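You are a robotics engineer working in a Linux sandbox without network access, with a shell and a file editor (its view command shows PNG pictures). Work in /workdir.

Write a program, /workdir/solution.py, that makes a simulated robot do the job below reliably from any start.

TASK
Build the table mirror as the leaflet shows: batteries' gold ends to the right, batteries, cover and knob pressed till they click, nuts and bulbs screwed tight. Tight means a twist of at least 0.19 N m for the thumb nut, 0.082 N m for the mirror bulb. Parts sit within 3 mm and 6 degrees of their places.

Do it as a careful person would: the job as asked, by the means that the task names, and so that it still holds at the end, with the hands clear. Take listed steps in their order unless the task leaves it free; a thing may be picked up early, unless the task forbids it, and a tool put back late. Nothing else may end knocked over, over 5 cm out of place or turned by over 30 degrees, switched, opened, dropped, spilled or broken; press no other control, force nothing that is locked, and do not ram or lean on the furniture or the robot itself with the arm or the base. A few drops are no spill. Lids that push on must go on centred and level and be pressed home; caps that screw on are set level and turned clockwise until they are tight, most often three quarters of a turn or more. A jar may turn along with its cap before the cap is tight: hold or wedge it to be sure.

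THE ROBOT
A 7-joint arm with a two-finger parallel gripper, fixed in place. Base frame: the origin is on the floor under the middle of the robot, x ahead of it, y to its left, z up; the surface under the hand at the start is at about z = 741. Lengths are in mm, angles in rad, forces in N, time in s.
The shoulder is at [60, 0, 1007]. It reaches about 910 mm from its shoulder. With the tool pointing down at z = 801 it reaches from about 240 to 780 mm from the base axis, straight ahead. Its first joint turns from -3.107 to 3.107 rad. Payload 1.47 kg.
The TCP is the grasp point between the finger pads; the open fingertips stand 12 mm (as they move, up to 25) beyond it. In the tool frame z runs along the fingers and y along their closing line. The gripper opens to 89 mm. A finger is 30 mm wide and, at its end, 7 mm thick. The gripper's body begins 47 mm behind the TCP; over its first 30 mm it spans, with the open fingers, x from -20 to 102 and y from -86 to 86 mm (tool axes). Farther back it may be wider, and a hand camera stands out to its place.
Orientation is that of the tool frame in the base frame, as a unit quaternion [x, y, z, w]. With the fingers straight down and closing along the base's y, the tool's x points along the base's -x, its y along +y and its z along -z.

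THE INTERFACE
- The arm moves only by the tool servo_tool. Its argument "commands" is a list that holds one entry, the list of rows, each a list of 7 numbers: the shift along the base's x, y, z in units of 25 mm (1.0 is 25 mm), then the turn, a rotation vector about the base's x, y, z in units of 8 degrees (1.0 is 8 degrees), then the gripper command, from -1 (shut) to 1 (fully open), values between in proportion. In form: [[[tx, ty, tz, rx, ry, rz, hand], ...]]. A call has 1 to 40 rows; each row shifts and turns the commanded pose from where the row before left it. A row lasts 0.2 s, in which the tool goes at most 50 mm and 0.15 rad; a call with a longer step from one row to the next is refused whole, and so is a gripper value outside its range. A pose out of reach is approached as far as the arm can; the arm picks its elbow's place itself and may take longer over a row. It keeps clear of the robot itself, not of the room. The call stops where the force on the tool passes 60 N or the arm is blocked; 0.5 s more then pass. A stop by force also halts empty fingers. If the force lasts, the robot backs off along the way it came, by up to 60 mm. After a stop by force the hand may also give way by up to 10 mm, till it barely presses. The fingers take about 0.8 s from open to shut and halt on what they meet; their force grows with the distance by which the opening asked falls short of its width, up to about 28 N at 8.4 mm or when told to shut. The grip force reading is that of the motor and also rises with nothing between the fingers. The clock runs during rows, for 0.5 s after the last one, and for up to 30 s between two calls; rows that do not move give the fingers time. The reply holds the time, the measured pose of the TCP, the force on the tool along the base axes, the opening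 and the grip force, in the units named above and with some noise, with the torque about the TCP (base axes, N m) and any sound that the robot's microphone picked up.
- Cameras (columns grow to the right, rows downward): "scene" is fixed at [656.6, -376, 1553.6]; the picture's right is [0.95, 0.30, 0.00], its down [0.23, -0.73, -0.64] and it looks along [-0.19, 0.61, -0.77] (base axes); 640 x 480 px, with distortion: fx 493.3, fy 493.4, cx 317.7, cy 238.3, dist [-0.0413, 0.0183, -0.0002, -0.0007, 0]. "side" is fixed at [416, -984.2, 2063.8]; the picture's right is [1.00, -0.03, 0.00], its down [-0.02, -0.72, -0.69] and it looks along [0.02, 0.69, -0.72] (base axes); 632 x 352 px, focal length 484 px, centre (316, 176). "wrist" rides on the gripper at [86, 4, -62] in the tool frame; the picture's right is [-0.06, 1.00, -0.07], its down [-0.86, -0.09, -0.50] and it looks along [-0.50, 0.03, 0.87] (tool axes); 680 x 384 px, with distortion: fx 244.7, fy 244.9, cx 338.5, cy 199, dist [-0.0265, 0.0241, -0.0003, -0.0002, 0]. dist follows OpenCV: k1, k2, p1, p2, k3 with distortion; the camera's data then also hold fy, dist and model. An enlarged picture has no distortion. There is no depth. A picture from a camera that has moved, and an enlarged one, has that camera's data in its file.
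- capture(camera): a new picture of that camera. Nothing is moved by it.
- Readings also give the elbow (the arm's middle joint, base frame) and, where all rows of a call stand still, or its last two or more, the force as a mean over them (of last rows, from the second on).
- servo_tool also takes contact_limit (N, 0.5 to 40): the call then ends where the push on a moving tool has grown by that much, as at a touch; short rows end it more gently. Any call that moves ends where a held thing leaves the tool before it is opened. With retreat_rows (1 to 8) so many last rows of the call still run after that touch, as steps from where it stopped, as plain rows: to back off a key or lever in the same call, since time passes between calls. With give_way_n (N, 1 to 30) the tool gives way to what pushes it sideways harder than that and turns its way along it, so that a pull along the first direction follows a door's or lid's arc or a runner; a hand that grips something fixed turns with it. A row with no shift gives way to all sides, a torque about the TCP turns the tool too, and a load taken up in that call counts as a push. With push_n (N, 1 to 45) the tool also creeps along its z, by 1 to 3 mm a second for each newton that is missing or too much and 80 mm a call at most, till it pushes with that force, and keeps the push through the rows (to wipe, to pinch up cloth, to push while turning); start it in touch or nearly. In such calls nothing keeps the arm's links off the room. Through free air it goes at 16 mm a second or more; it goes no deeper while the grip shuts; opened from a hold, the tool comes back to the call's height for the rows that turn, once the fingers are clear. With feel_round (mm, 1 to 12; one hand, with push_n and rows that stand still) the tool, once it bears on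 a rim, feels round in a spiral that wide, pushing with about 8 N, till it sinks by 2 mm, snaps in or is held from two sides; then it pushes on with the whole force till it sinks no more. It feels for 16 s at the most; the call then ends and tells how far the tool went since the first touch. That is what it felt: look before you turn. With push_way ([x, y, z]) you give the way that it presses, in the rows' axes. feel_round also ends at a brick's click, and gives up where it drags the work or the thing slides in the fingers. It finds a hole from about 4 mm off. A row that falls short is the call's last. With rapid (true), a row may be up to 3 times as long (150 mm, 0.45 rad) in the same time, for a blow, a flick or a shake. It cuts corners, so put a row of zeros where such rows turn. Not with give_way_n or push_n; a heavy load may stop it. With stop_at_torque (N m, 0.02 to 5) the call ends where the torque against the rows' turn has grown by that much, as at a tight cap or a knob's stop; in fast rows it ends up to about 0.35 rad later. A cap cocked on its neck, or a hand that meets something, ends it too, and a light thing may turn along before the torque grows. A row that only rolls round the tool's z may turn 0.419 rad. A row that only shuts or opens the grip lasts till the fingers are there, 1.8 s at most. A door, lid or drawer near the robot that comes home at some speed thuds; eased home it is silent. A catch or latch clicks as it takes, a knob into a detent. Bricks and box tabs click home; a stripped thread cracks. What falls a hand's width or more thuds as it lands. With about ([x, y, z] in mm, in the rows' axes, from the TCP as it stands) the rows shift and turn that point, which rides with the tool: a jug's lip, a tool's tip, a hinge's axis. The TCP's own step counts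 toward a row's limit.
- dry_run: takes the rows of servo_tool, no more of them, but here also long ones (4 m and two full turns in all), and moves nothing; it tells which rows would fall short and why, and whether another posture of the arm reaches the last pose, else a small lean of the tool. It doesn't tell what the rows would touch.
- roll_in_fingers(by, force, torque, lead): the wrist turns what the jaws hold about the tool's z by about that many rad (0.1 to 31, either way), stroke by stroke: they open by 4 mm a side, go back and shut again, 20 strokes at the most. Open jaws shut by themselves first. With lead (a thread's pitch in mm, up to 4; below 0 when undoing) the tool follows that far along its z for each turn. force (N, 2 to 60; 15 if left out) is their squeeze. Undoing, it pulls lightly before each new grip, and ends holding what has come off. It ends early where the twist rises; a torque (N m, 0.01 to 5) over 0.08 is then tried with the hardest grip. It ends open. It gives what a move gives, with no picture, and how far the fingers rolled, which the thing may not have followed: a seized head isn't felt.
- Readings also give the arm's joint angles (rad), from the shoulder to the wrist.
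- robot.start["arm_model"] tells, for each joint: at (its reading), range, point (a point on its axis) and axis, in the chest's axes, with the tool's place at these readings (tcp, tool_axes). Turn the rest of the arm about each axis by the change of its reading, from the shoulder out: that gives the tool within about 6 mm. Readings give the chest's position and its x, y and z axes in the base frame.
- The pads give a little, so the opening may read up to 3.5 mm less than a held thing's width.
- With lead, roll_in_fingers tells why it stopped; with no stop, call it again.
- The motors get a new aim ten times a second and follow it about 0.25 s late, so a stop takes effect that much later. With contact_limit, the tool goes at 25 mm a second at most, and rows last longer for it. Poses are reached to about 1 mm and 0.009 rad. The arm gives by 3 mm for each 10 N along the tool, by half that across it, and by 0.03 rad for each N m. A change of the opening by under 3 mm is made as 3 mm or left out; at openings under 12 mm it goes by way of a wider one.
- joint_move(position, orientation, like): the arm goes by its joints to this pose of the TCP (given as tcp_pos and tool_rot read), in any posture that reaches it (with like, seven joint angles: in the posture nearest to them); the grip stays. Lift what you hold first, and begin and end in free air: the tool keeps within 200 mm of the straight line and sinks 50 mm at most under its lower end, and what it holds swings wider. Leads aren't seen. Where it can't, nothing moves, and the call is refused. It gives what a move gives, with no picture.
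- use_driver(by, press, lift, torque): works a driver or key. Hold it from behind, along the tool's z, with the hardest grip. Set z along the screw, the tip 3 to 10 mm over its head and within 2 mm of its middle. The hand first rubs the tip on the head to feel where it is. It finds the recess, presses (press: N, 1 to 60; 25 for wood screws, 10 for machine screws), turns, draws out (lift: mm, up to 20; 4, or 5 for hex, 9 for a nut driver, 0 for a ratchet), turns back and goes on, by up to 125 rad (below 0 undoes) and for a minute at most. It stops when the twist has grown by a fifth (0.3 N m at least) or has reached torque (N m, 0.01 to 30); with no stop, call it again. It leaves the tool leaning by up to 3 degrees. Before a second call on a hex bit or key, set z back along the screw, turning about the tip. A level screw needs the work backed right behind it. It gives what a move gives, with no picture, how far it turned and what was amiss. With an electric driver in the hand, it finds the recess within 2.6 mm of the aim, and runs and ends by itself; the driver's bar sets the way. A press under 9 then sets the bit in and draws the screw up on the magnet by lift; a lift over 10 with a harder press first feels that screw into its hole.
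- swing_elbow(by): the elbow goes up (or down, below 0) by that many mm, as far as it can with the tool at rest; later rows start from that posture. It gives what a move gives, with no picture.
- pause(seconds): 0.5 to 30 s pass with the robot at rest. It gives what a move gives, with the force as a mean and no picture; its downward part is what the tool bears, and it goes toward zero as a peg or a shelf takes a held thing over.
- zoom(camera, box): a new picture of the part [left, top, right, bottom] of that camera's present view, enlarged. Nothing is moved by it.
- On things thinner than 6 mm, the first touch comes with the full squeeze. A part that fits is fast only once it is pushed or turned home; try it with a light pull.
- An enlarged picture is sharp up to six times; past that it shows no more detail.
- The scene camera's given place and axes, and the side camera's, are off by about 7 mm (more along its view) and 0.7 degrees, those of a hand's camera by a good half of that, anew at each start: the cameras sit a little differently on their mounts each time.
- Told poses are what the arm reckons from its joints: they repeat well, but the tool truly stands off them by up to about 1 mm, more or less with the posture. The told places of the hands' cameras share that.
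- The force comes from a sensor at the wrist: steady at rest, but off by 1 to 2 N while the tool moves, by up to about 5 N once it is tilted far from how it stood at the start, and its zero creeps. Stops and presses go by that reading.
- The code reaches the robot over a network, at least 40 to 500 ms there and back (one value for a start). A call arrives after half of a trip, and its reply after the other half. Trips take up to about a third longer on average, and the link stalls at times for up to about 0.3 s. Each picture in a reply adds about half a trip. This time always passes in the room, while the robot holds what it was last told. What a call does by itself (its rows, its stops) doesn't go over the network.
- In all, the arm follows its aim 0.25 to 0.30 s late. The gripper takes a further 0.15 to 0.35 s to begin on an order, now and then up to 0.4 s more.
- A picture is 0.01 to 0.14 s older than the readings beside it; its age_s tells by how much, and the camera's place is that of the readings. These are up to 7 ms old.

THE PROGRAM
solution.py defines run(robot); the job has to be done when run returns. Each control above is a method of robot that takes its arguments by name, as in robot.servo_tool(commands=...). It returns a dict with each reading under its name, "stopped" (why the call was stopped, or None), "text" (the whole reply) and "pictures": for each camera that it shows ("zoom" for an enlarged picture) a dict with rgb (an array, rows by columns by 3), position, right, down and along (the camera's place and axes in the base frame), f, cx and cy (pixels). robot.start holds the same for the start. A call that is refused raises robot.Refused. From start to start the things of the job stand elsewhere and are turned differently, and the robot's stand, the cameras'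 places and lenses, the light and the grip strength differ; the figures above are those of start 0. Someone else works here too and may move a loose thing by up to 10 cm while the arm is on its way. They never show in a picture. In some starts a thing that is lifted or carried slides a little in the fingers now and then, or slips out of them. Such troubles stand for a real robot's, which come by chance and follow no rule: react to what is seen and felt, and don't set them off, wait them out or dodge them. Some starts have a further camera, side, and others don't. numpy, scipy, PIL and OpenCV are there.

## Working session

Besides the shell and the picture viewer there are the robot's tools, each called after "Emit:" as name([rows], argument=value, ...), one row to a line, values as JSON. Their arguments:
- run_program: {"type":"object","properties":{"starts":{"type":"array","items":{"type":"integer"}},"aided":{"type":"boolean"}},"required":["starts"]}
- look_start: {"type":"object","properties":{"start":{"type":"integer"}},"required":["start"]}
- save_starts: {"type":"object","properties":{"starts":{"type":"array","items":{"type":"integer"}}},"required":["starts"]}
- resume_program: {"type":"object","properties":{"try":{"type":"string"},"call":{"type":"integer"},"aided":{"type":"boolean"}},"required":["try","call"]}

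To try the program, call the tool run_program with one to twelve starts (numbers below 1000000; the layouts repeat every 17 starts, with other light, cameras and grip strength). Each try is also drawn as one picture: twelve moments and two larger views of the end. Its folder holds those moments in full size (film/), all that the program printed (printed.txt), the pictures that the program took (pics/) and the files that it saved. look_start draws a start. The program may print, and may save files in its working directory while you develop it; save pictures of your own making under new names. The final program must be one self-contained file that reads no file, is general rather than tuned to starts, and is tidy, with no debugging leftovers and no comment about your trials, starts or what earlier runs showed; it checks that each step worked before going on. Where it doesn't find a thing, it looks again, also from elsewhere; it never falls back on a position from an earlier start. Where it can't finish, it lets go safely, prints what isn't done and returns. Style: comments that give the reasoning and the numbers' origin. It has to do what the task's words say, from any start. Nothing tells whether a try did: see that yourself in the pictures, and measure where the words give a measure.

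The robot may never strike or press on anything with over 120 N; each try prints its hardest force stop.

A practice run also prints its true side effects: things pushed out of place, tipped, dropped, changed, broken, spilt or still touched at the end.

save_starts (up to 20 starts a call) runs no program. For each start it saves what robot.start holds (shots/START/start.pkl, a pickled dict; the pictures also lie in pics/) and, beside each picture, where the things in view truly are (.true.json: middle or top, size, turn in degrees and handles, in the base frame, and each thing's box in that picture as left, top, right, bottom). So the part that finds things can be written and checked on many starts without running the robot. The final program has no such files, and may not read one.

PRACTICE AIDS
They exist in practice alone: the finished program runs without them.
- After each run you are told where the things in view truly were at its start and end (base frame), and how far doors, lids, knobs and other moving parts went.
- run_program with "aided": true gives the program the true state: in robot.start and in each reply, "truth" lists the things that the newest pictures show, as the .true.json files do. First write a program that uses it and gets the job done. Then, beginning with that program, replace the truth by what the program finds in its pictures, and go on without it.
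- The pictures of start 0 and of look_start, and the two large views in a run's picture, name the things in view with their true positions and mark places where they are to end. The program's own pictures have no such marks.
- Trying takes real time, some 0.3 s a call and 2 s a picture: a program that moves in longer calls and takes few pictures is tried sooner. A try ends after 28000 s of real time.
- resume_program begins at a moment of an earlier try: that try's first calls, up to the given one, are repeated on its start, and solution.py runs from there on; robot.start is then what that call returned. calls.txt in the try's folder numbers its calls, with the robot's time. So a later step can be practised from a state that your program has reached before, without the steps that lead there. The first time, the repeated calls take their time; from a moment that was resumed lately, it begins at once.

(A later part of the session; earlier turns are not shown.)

```bash
cd /workdir && ls && wc -l src/* dev/* tools/*
```

```text
dev
pics
runs
shots
solution.py
src
start0
tmp
tools
   167 src/a_geometry.py
   335 src/b_vision.py
   179 src/c_shapes.py
   163 src/d_arm.py
    91 src/e_finding.py
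   127 src/f_bench.py
    99 src/g_grasps.py
   161 src/h_survey.py
   142 src/i_handling.py
   208 src/j_job.py
    23 dev/aid.py
    98 dev/exp1.py
    18 dev/exp2.py
    27 dev/exp3.py
    68 dev/log.py
    34 tools/ba0.py
     7 tools/build.py
    34 tools/dev.py
    46 tools/explib.py
    15 tools/ext.py
    14 tools/leaf.py
    17 tools/lg.py
   106 tools/mock.py
    12 tools/mont.py
    26 tools/ortho.py
    51 tools/refine.py
     9 tools/show.py
    25 tools/vf.py
  2302 total
```

```bash
cd /workdir && cat src/a_geometry.py src/b_vision.py
```

```text
import contextlib
import functools
import itertools
from collections import namedtuple

import cv2
import numpy as np
from scipy.spatial import cKDTree
from scipy.spatial.transform import Rotation

# ---------------------------------------------------------------------------
# Geometry. Poses are 4 x 4 matrices; lengths are in mm and angles in rad.
# ---------------------------------------------------------------------------

X, Y, Z = np.eye(3)


def unit(v):
    v = np.asarray(v, float)
    return v / np.maximum(np.linalg.norm(v, axis=-1, keepdims=True), 1e-12)


def wrap(angle):
    return (angle + np.pi) % (2 * np.pi) - np.pi


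def heading(v):
    return float(np.arctan2(v[1], v[0]))


def level(angle):
    """The horizontal unit vector with this heading."""
    return np.array([np.cos(angle), np.sin(angle), 0.0])


def pose(axes=np.eye(3), at=(0, 0, 0)):
    T = np.eye(4)
    T[:3, :3], T[:3, 3] = axes, at
    return T


def shift(by):
    return pose(at=by)


def raised(T, by):
    return shift(by * Z) @ T


def turn(rotvec):
    return pose(Rotation.from_rotvec(rotvec).as_matrix())


def frame(z, x, at=(0, 0, 0)):
    """The pose with this z axis whose x axis is as near as can be to x."""
    z = unit(z)
    y = unit(np.cross(z, x))
    return pose(np.c_[np.cross(y, z), y, z], at)


def inverse(T):
    return pose(T[:3, :3].T, -T[:3, 3] @ T[:3, :3])


def put(T, points):
    return np.asarray(points, float) @ T[:3, :3].T + T[:3, 3]


def turn_between(A, B):
    """The rotation vector, in the base's axes, that takes pose A to pose B."""
    return Rotation.from_matrix(B[:3, :3] @ A[:3, :3].T).as_rotvec()


def angle_between(a, b):
    return float(np.arccos(np.clip(unit(a) @ unit(b), -1, 1)))


def gap(A, B):
    return float(np.linalg.norm(A[:3, 3] - B[:3, 3]))


class Solids:
    """A set of boxes and cylinders (axis z), for clearances and sight lines."""

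    def __init__(self, poses=(), halves=(), rounds=()):
        self.T = np.reshape(poses, (-1, 4, 4))
        self.half = np.reshape(halves, (-1, 3)).astype(float)
        self.round = np.array(rounds, bool)

    @staticmethod
    def box(xs, ys, zs):
        span = np.array([xs, ys, zs], float)
        return Solids(shift(span.mean(1)), np.ptp(span, axis=1) / 2, [False])

    @staticmethod
    def cylinder(radius, zs, at=(0, 0)):
        return Solids(shift([*at, np.mean(zs)]), [radius, radius, np.ptp(zs) / 2], [True])

    def __add__(self, other):
        return Solids(np.r_[self.T, other.T], np.r_[self.half, other.half], np.r_[self.round, other.round])

    def __getitem__(self, which):
        return Solids(self.T[which], self.half[which], self.round[which])

    def placed(self, T, scale=1.0):
        scaled = self.T.copy()
        scaled[:, :3, 3] *= scale
        return Solids(T @ scaled, self.half * scale, self.round)

    def near(self, point, reach):
        return self[self.distances([point])[:, 0] < reach]

    def _local(self, points):
        return (np.asarray(points, float)[None] - self.T[:, None, :3, 3]) @ self.T[:, :3, :3]

    def distances(self, points):
        q = np.abs(self._local(points))
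        q[self.round, :, 0] = np.hypot(q[self.round, :, 0], q[self.round, :, 1])
        q[self.round, :, 1] = 0
        q -= self.half[:, None]
        return np.linalg.norm(np.maximum(q, 0), axis=2) + np.minimum(q.max(2), 0)

    def distance(self, points):
        """Signed distance from each point to the nearest solid."""
        return self.distances(points).min(0, initial=1e3)

    def hide(self, eye, points, grow):
        """Which points lie behind a solid, as seen from eye, if the solids are larger by grow."""
        o = self._local([eye])
        d = self._local(points) - o + 1e-9
        half = np.maximum(self.half + grow, 1e-3)[:, None]
        a, b = (-half - o) / d, (half - o) / d
        enter, leave = np.minimum(a, b).max(2), np.maximum(a, b).min(2)
        o, d, radius = o[self.round, :, :2], d[self.round, :, :2], half[self.round, :, 0]
        dd, od = (d * d).sum(2), (o * d).sum(2)
        root = np.sqrt(np.maximum(od ** 2 - dd * ((o * o).sum(2) - radius ** 2), 0))
        enter[self.round] = np.maximum(enter[self.round], (-od - root) / dd)
        leave[self.round] = np.minimum(leave[self.round], (-od + root) / dd)
        return ((enter < leave) & (enter < 1) & (enter > 0)).any(0)

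    def skin(self, step):
        """Points on the surfaces, about step apart."""
        parts = []
        for T, half, is_round in zip(self.T, self.half, self.round):
            ticks = [np.linspace(-1, 1, int(np.ceil(2 * h / step)) + 1) for h in half]
            q = np.stack(np.meshgrid(*ticks), -1).reshape(-1, 3)
            q = q[np.abs(q).max(1) == 1]
            if is_round:
                q[:, :2] = unit(q[:, :2]) * np.abs(q[:, :2]).max(1, keepdims=True)
            parts.append(put(T, q * half))
        return np.concatenate(parts)


class Hull:
    """Points on solids that move with the tool, to measure their room."""

    def __init__(self, solids):
        self.centres, self.radii = solids.T[:, :3, 3], np.linalg.norm(solids.half, axis=1)
        steps = np.maximum(self.radii / 8, 3)
        self.skins = [solids[[k]].skin(step) for k, step in enumerate(steps)]
        self.allowance = steps - 3      # large solids have fewer points and are given more room for it

    def clearance(self, T, obstacles, enough):
        """The least distance to the obstacles at tool pose T, if it is less than enough."""
        close = obstacles.distances(put(T, self.centres)) - self.radii - self.allowance < enough
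        return min([enough] + [obstacles[close[:, k]].distance(put(T, self.skins[k])).min() - self.allowance[k]
                               for k in np.flatnonzero(close.any(0))])
# ---------------------------------------------------------------------------
# Seeing: every pose is measured by laying a model's edges on the pictures.
# ---------------------------------------------------------------------------

ANY, WHITE, CREAM, PINK, WARM, BRASS, DARK, RED, STEEL, GLASS = range(10)


def above(value, limit, width):
    """A soft step from 0 to 1 at limit."""
    return 0.5 + 0.5 * np.tanh((value - limit) / width)


def likeness(rgb, colour):
    """How well white-balanced pixels match a colour, from 0 to 1.

    Ratios of channels are used, since the exposure changes with every picture.
    As (log r/g, log g/b) the table is near (-0.17, 0.22), wood (0.27, 0.46),
    brass (0.27, 0.85), the bulbs (0.03, 0.1) and the pink plastic (0.2 to 0.7, 0.1).
    """
    log = np.log(np.maximum(rgb, 0) + 6)
    a, b, value = log[..., 0] - log[..., 1], log[..., 1] - log[..., 2], rgb.max(-1)
    if colour == WHITE:
        return above(0.12, np.abs(a - 0.02), 0.04) * above(0.2, np.abs(b), 0.06) * above(value, 70, 20)
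    if colour == CREAM:
        return above(0.14, np.abs(a - 0.04), 0.04) * above(0.3, np.abs(b), 0.07) * above(value, 65, 20)
    if colour == PINK:
        return above(a, 0.11, 0.04) * above(0.42 * a + 0.11, b, 0.06) * above(value, 35, 12)
    if colour == WARM:
        return above(b, np.maximum(0.42 * a + 0.12, 0.24), 0.06) * above(a, 0.03, 0.05)
    if colour == BRASS:
        return above(b, 0.75, 0.2)
    if colour == DARK:
        return above(70, value, 25)
    if colour == RED:
        return above(a, 0.6, 0.2) * above(0.5 * a, b, 0.1)
    if colour == STEEL:
        return above(a, -0.14, 0.06)
    if colour == GLASS:
        return above(0.09, b, 0.04) * above(0.05, a, 0.04) * above(value, 70, 20)
    return np.ones(rgb.shape[:-1], np.float32)


class Lens:
    """What is known of the wrist camera: its seat on the tool and its colour cast."""

    def __init__(self, told_seat):
        self.told_seat = told_seat
        self.seat = told_seat.copy()
        self.balance = np.ones(3, np.float32)


def camera_pose(picture):
    axes = np.c_[picture["right"], picture["down"], picture["along"]]
    return pose(Rotation.from_matrix(axes).as_matrix(), picture["position"])


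class View:
    """An enlarged, and therefore undistorted, picture of the wrist camera."""

    def __init__(self, picture, lens, width):
        self.lens, self.width, self.f = lens, width, picture["f"]
        self.rgb = cv2.GaussianBlur(np.float32(picture["rgb"]), (0, 0), 0.8)
        self.size = np.array(self.rgb.shape[1::-1])
        self.centre = np.array([picture["cx"], picture["cy"]]) - 0.5    # pixel centres at whole numbers
        self.told = camera_pose(picture)

    @property
    def tool(self):
        return self.told @ inverse(self.lens.told_seat)

    @property
    def T(self):
        return self.tool @ self.lens.seat

    @property
    def eye(self):
        return self.T[:3, 3]

    def project(self, points):
        q = put(inverse(self.T), points)
        return self.f * q[..., :2] / np.maximum(q[..., 2:], 1) + self.centre

    def holds(self, uv, margin=1):
        return ((uv >= margin) & (uv < self.size - 1 - margin)).all(-1)

    def on_plane(self, uv, height):
        """Where the sight lines through these pixels meet a horizontal plane."""
        xy = (np.asarray(uv, float) - self.centre) / self.f
        rays = np.concatenate([xy, np.ones_like(xy[..., :1])], -1) @ self.T[:3, :3].T
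        return self.eye + rays * (height - self.eye[2]) / np.minimum(rays[..., 2:], -0.05)

    def colours(self, uv):
        """White-balanced colours at a two-dimensional array of pixel places."""
        return cv2.remap(self.rgb, np.float32(uv), None, cv2.INTER_LINEAR,
                         borderMode=cv2.BORDER_REPLICATE) * self.lens.balance

    def hand(self):
        return hand_solids(self.width, with_camera=False).placed(self.tool)


class Shape:
    """A thing's model at the nominal size: its solids and the edges that show.

    An edge has the normals of its two faces. It is an outline where just one of
    them faces the camera and a crease where both do. A mark (paint, a hole's
    rim) has its face's normal and the way from its colour outwards.
    """

    def __init__(self):
        self.solids = Solids()
        self.lines, self.rings, self.cones = [], [], []

    def skin(self):
        return self.solids.skin(5)

    @property
    def middle(self):
        return (self.skin.min(0) + self.skin.max(0)) / 2

    @property
    def radius(self):
        return np.linalg.norm(self.skin - self.middle, axis=1).max()

    def line(self, a, b, first, second, colour, mark=False):
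        self.lines.append((np.array(a, float), np.array(b, float), first, second, colour, mark))

    def block(self, xs, ys, zs, colour=None, corner=0.0, solid=True):
        """A box; with rounded corners its upright edges are left out."""
        if solid:
            self.solids += Solids.box(xs, ys, zs)
        if colour is None:
            return
        span = np.array([xs, ys, zs], float)
        for k in range(2 if corner else 3):
            i, j = (k + 1) % 3, (k + 2) % 3
            for p, q in itertools.product((0, 1), repeat=2):
                ends = np.zeros((2, 3))
                ends[:, i], ends[:, j], ends[:, k] = span[i, p], span[j, q], span[k] + [corner, -corner]
                self.line(*ends, np.eye(3)[i] * (2 * p - 1), np.eye(3)[j] * (2 * q - 1), colour)

    def patch(self, xs, ys, z, colour):
        """A rectangular mark on a face that looks up."""
        for k in (0, 1):
            self.line((xs[k], ys[0], z), (xs[k], ys[1], z), Z, X * (2 * k - 1), colour, True)
            self.line((xs[0], ys[k], z), (xs[1], ys[k], z), Z, Y * (2 * k - 1), colour, True)

    def hole(self, radius, z, at=(0, 0)):
        self.rings.append((np.array([*at, z], float), radius, (0, 1), (1, 0), ANY, True))

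    def lathe(self, profile, colour, at=(0, 0), smooth=False, solid=True):
        """A turned body; its profile lists (radius, z) from the foot up."""
        profile = np.array(profile, float)
        normals = unit(np.diff(profile, axis=0) @ [[0, -1], [1, 0]])
        normals = np.r_[[[0, -1]], normals, [[0, 1]]]
        for k, (radius, z) in enumerate(profile):
            if radius:
                self.rings.append((np.array([*at, z]), radius, *normals[k:k + 2], colour, None if smooth else False))
        for low, high, normal in zip(profile, profile[1:], normals[1:]):
            if high[1] > low[1]:
                self.cones.append((np.array([*at, 0.0]), low, high, normal, colour))
                if solid:
                    self.solids += Solids.cylinder((low[0] + high[0]) / 2, (low[1], high[1]), at)

    def edges(self, eye, step):
        """Points on the edges that face eye, with tangent, outward way, colour and weight."""
        found = []

        def add(points, tangents, first, second, colour, mark):
            sight = unit(eye - points)
            one, two = (sight * first).sum(1), (sight * second).sum(1)
            crease = (one > 0.05) & (two > 0.05) & (mark is False)
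            keep = one > 0.2 if mark else crease | ((one > 0) != (two > 0))
            rows = np.zeros((len(points), 11))
            rows[:, :3], rows[:, 3:6], rows[:, 6:9] = points, tangents, second if mark else first + second
            rows[:, 9], rows[:, 10] = np.where(crease, ANY, colour), np.where(crease, 0.4, 1)
            found.append(rows[keep])

        def along(a, b):
            count = max(1, int(np.linalg.norm(b - a) / step))
            return a + (np.arange(count)[:, None] + 0.5) / count * (b - a)

        for a, b, *rest in self.lines:
            add(along(a, b), unit(b - a), *rest)
        for centre, radius, first, second, *rest in self.rings:
            angles = np.linspace(0, 2 * np.pi, max(12, int(6.3 * radius / step)), endpoint=False)
            out = np.c_[np.cos(angles), np.sin(angles), 0 * angles]
            add(centre + radius * out, np.cross(Z, out), out * first[0] + Z * first[1],
                out * second[0] + Z * second[1], *rest)
        for foot, low, high, normal, colour in self.cones:
            # A cone's outline lies where its normal is square to the sight line.
            e = eye - foot
            cosine = (normal[0] * low[0] - normal[1] * (e[2] - low[1])) / (normal[0] * np.hypot(*e[:2]) + 1e-9)
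            for side in (-1, 1) if abs(cosine) < 0.98 else ():
                out = level(heading(e) + side * np.arccos(cosine))
                a, b = foot + out * low[0] + Z * low[1], foot + out * high[0] + Z * high[1]
                add(along(a, b), unit(b - a), unit(eye - a), out * normal[0] + Z * normal[1], colour, True)
        return np.concatenate(found)


class Thing:
    """A thing of some kind, with its pose and size factor."""

    def __init__(self, kind, T, scale):
        self.kind, self.shape, self.T, self.scale = kind, SHAPES[kind], T, scale

    def at(self, *point):
        """A point given in the nominal model's axes, in the base frame."""
        return put(self.T, np.array(point, float) * self.scale)

    @property
    def middle(self):
        return self.at(*self.shape.middle)

    @property
    def lying(self):
        return abs(self.T[2, 2]) < 0.7

    def skin(self):
        return put(self.T, self.shape.skin * self.scale)

    def solids(self):
        return self.shape.solids.placed(self.T, self.scale)

    def moved(self, T):
        return Thing(self.kind, T, self.scale)


def all_solids(things):
    return sum((thing.solids() for thing in things), Solids())


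class Edges:
    """A thing's visible edge points in one view, each with the picture's edges near it."""

    def __init__(self, thing, view, reach, others):
        self.view = view
        eye = view.eye
        own = thing.solids()
        mm_per_px = max(own.distance([eye])[0], 40) / view.f
        rows = thing.shape.edges(put(inverse(thing.T), eye) / thing.scale, 5 * mm_per_px)
        rows = rows[view.holds(view.project(put(thing.T, rows[:, :3] * thing.scale)), 4)]
        rows = rows[::len(rows) // 700 + 1]
        points = put(thing.T, rows[:, :3] * thing.scale)
        # Edge points lie on their own solids: they are tested from a little way off them.
        lifted = points + 0.8 * unit(rows[:, 6:9]) @ thing.T[:3, :3].T + 2 * unit(eye - points)
        seen = ~(own.hide(eye, lifted, -0.4) | others.hide(eye, lifted, 0.2) | view.hand().hide(eye, points, 1.2))
        rows, points = rows[seen], points[seen]
        self.model, self.weight, self.count = rows[:, :3], rows[:, 10], len(rows)
        if not self.count:
            return
        self.uv = view.project(points)
        tangent = unit(view.project(points + 0.1 * rows[:, 3:6] @ thing.T[:3, :3].T) - self.uv)
        outward = view.project(points + 0.1 * rows[:, 6:9] @ thing.T[:3, :3].T) - self.uv
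        self.normal = tangent @ [[0, -1], [1, 0]]
        self.normal *= np.where((self.normal * outward).sum(1) < 0, -1, 1)[:, None]
        self.mm = put(inverse(view.T), points)[:, 2] / view.f
        self._search(tangent, rows[:, 9].astype(int), int(np.clip(reach / np.median(self.mm), 3, 60)))

    def _search(self, tangent, colours, reach):
        """Rate each colour step along the normals, the more if the right colour ends there."""
        ticks = np.arange(-reach - 3, reach + 4)
        uv = self.uv[:, None] + ticks[:, None] * self.normal[:, None]
        rgb = sum(self.view.colours(uv + k * tangent[:, None]) for k in (-1.5, 0, 1.5)) / 3
        slope = np.sqrt(rgb[:, 2:] + 8) - np.sqrt(rgb[:, :-2] + 8)
        grey = slope.mean(2, keepdims=True)
        step = np.linalg.norm(grey + 3 * (slope - grey), axis=2)    # a shadow changes the grey alone
        left, middle, right = step[:, 1:-3], step[:, 2:-2], step[:, 3:-1]
        peak = (middle >= left) & (middle > right) & (middle > 0.3) & self.view.holds(uv[:, 3:-3])
        self.offset = ticks[3:-3] + 0.5 * (right - left) / np.maximum(2 * middle - left - right, 1e-6) * peak
        self.rating = peak * middle / (middle + 1.2)
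        for colour in set(colours) - {ANY}:
            match = likeness(rgb[colours == colour], colour)
            self.rating[colours == colour] *= (0.08 + 0.92 * match[:, 1:-5]) * (1 - 0.75 * match[:, 5:-1])
        self.rating[colours == ANY] *= 0.7

    def compare(self, thing, spread, swell=0.0):
        """Each point's miss in mm from its likeliest edge, that edge's rating, and the way of the miss."""
        T = self.view.T
        q = put(inverse(T) @ thing.T, self.model * thing.scale)
        now = ((self.view.f * q[:, :2] / q[:, 2:] + self.view.centre - self.uv) * self.normal).sum(1)
        miss = (self.offset - now[:, None]) * self.mm[:, None] - swell
        rating = self.rating * np.exp(-0.5 * (miss / np.maximum(spread, 0.8 * self.mm)[:, None]) ** 2)
        best = np.arange(self.count), rating.argmax(1)
        way = np.c_[self.normal, -(self.normal * q[:, :2]).sum(1) / q[:, 2]] @ T[:3, :3].T
        return miss[best], rating[best], way


def fit(thing, views, reach, slide, tilt, others=Solids(), about=None, resize=0.0, reseat=False):
    """Move a thing till its edges lie on those of the views; return the share that do.

    reach is how far off it may be. slide and tilt tell how sure its pose is
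    beforehand (standard deviations) along and round the axes of the frame
    about, by default its own; resize is the same for its size. With reseat the
    camera's seat is fitted too: it is told to about 5 mm and 0.008 rad.
    Two more errors are fitted so that they are not taken for the thing's: blur
    and rounded corners swell all outlines by about 0.15 mm, and from posture
    to posture the arm stands off its told pose by about 0.5 mm.
    """
    lens = views[0].lens
    posture = np.cumsum([0] + [gap(a.told, b.told) > 1 for a, b in zip(views, views[1:])])
    doubt = np.r_[np.ones(3) * slide, np.ones(3) * tilt, resize, np.repeat([5, 0.008], 3) * reseat, 0.15,
                  np.full(3 * posture[-1] + 3, 0.5 * (posture[-1] > 0))]
    about = thing.T if about is None else about
    relative, gone = inverse(about) @ thing.T, np.zeros(len(doubt))

    def seen_from(k):
        return thing.moved(shift((gone * doubt)[14 + 3 * k:][:3]) @ thing.T)

    for search in (reach, max(reach / 3, 0.9), 0.9)[:3 if reach > 2.7 else 2]:
        sets = [(k, edges) for k, view in zip(posture, views)
                if (edges := Edges(seen_from(k), view, search, others)).count > 3]
        if not sets:
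            return 0.0
        for spread in np.maximum(search * np.array([0.6, 0.5, 0.4, 0.3, 0.22, 0.22]), 0.25):
            normal_matrix, pull = np.eye(len(doubt)), -gone
            for k, edges in sets:
                miss, rating, way = edges.compare(seen_from(k), spread, gone[13] * doubt[13])
                own, arm = way @ about[:3, :3], put(relative, edges.model * thing.scale)
                seen, sight = way @ edges.view.T[:3, :3], put(inverse(edges.view.T) @ about, arm)
                J = doubt * np.c_[own, np.cross(arm, own), (arm * own).sum(1), -seen, -np.cross(sight, seen),
                                  np.ones(edges.count), np.kron(np.eye(posture[-1] + 1)[k], way)]
                # Errors of neighbouring points go together: a view counts as 40 points at the most.
                error = np.maximum(spread, edges.mm) / 2
                weight = rating * edges.weight * min(1, 40 / edges.count) / error ** 2
                normal_matrix += J.T @ (J * weight[:, None])
                pull = pull + J.T @ (miss * weight)
            change = np.linalg.solve(normal_matrix, pull)
            gone += change
            change *= doubt
            about = about @ shift(change[:3]) @ turn(change[3:6])
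            thing.T, thing.scale = about @ relative, thing.scale * (1 + change[6])
            lens.seat = lens.seat @ shift(change[7:10]) @ turn(change[10:13])
    met = sum((edges.weight * np.minimum(edges.compare(seen_from(k), 0.45)[1] / 0.2, 1)).sum() for k, edges in sets)
    return float(met / (sum(edges.weight.sum() for _, edges in sets) + 3))      # a few points alone prove nothing
```

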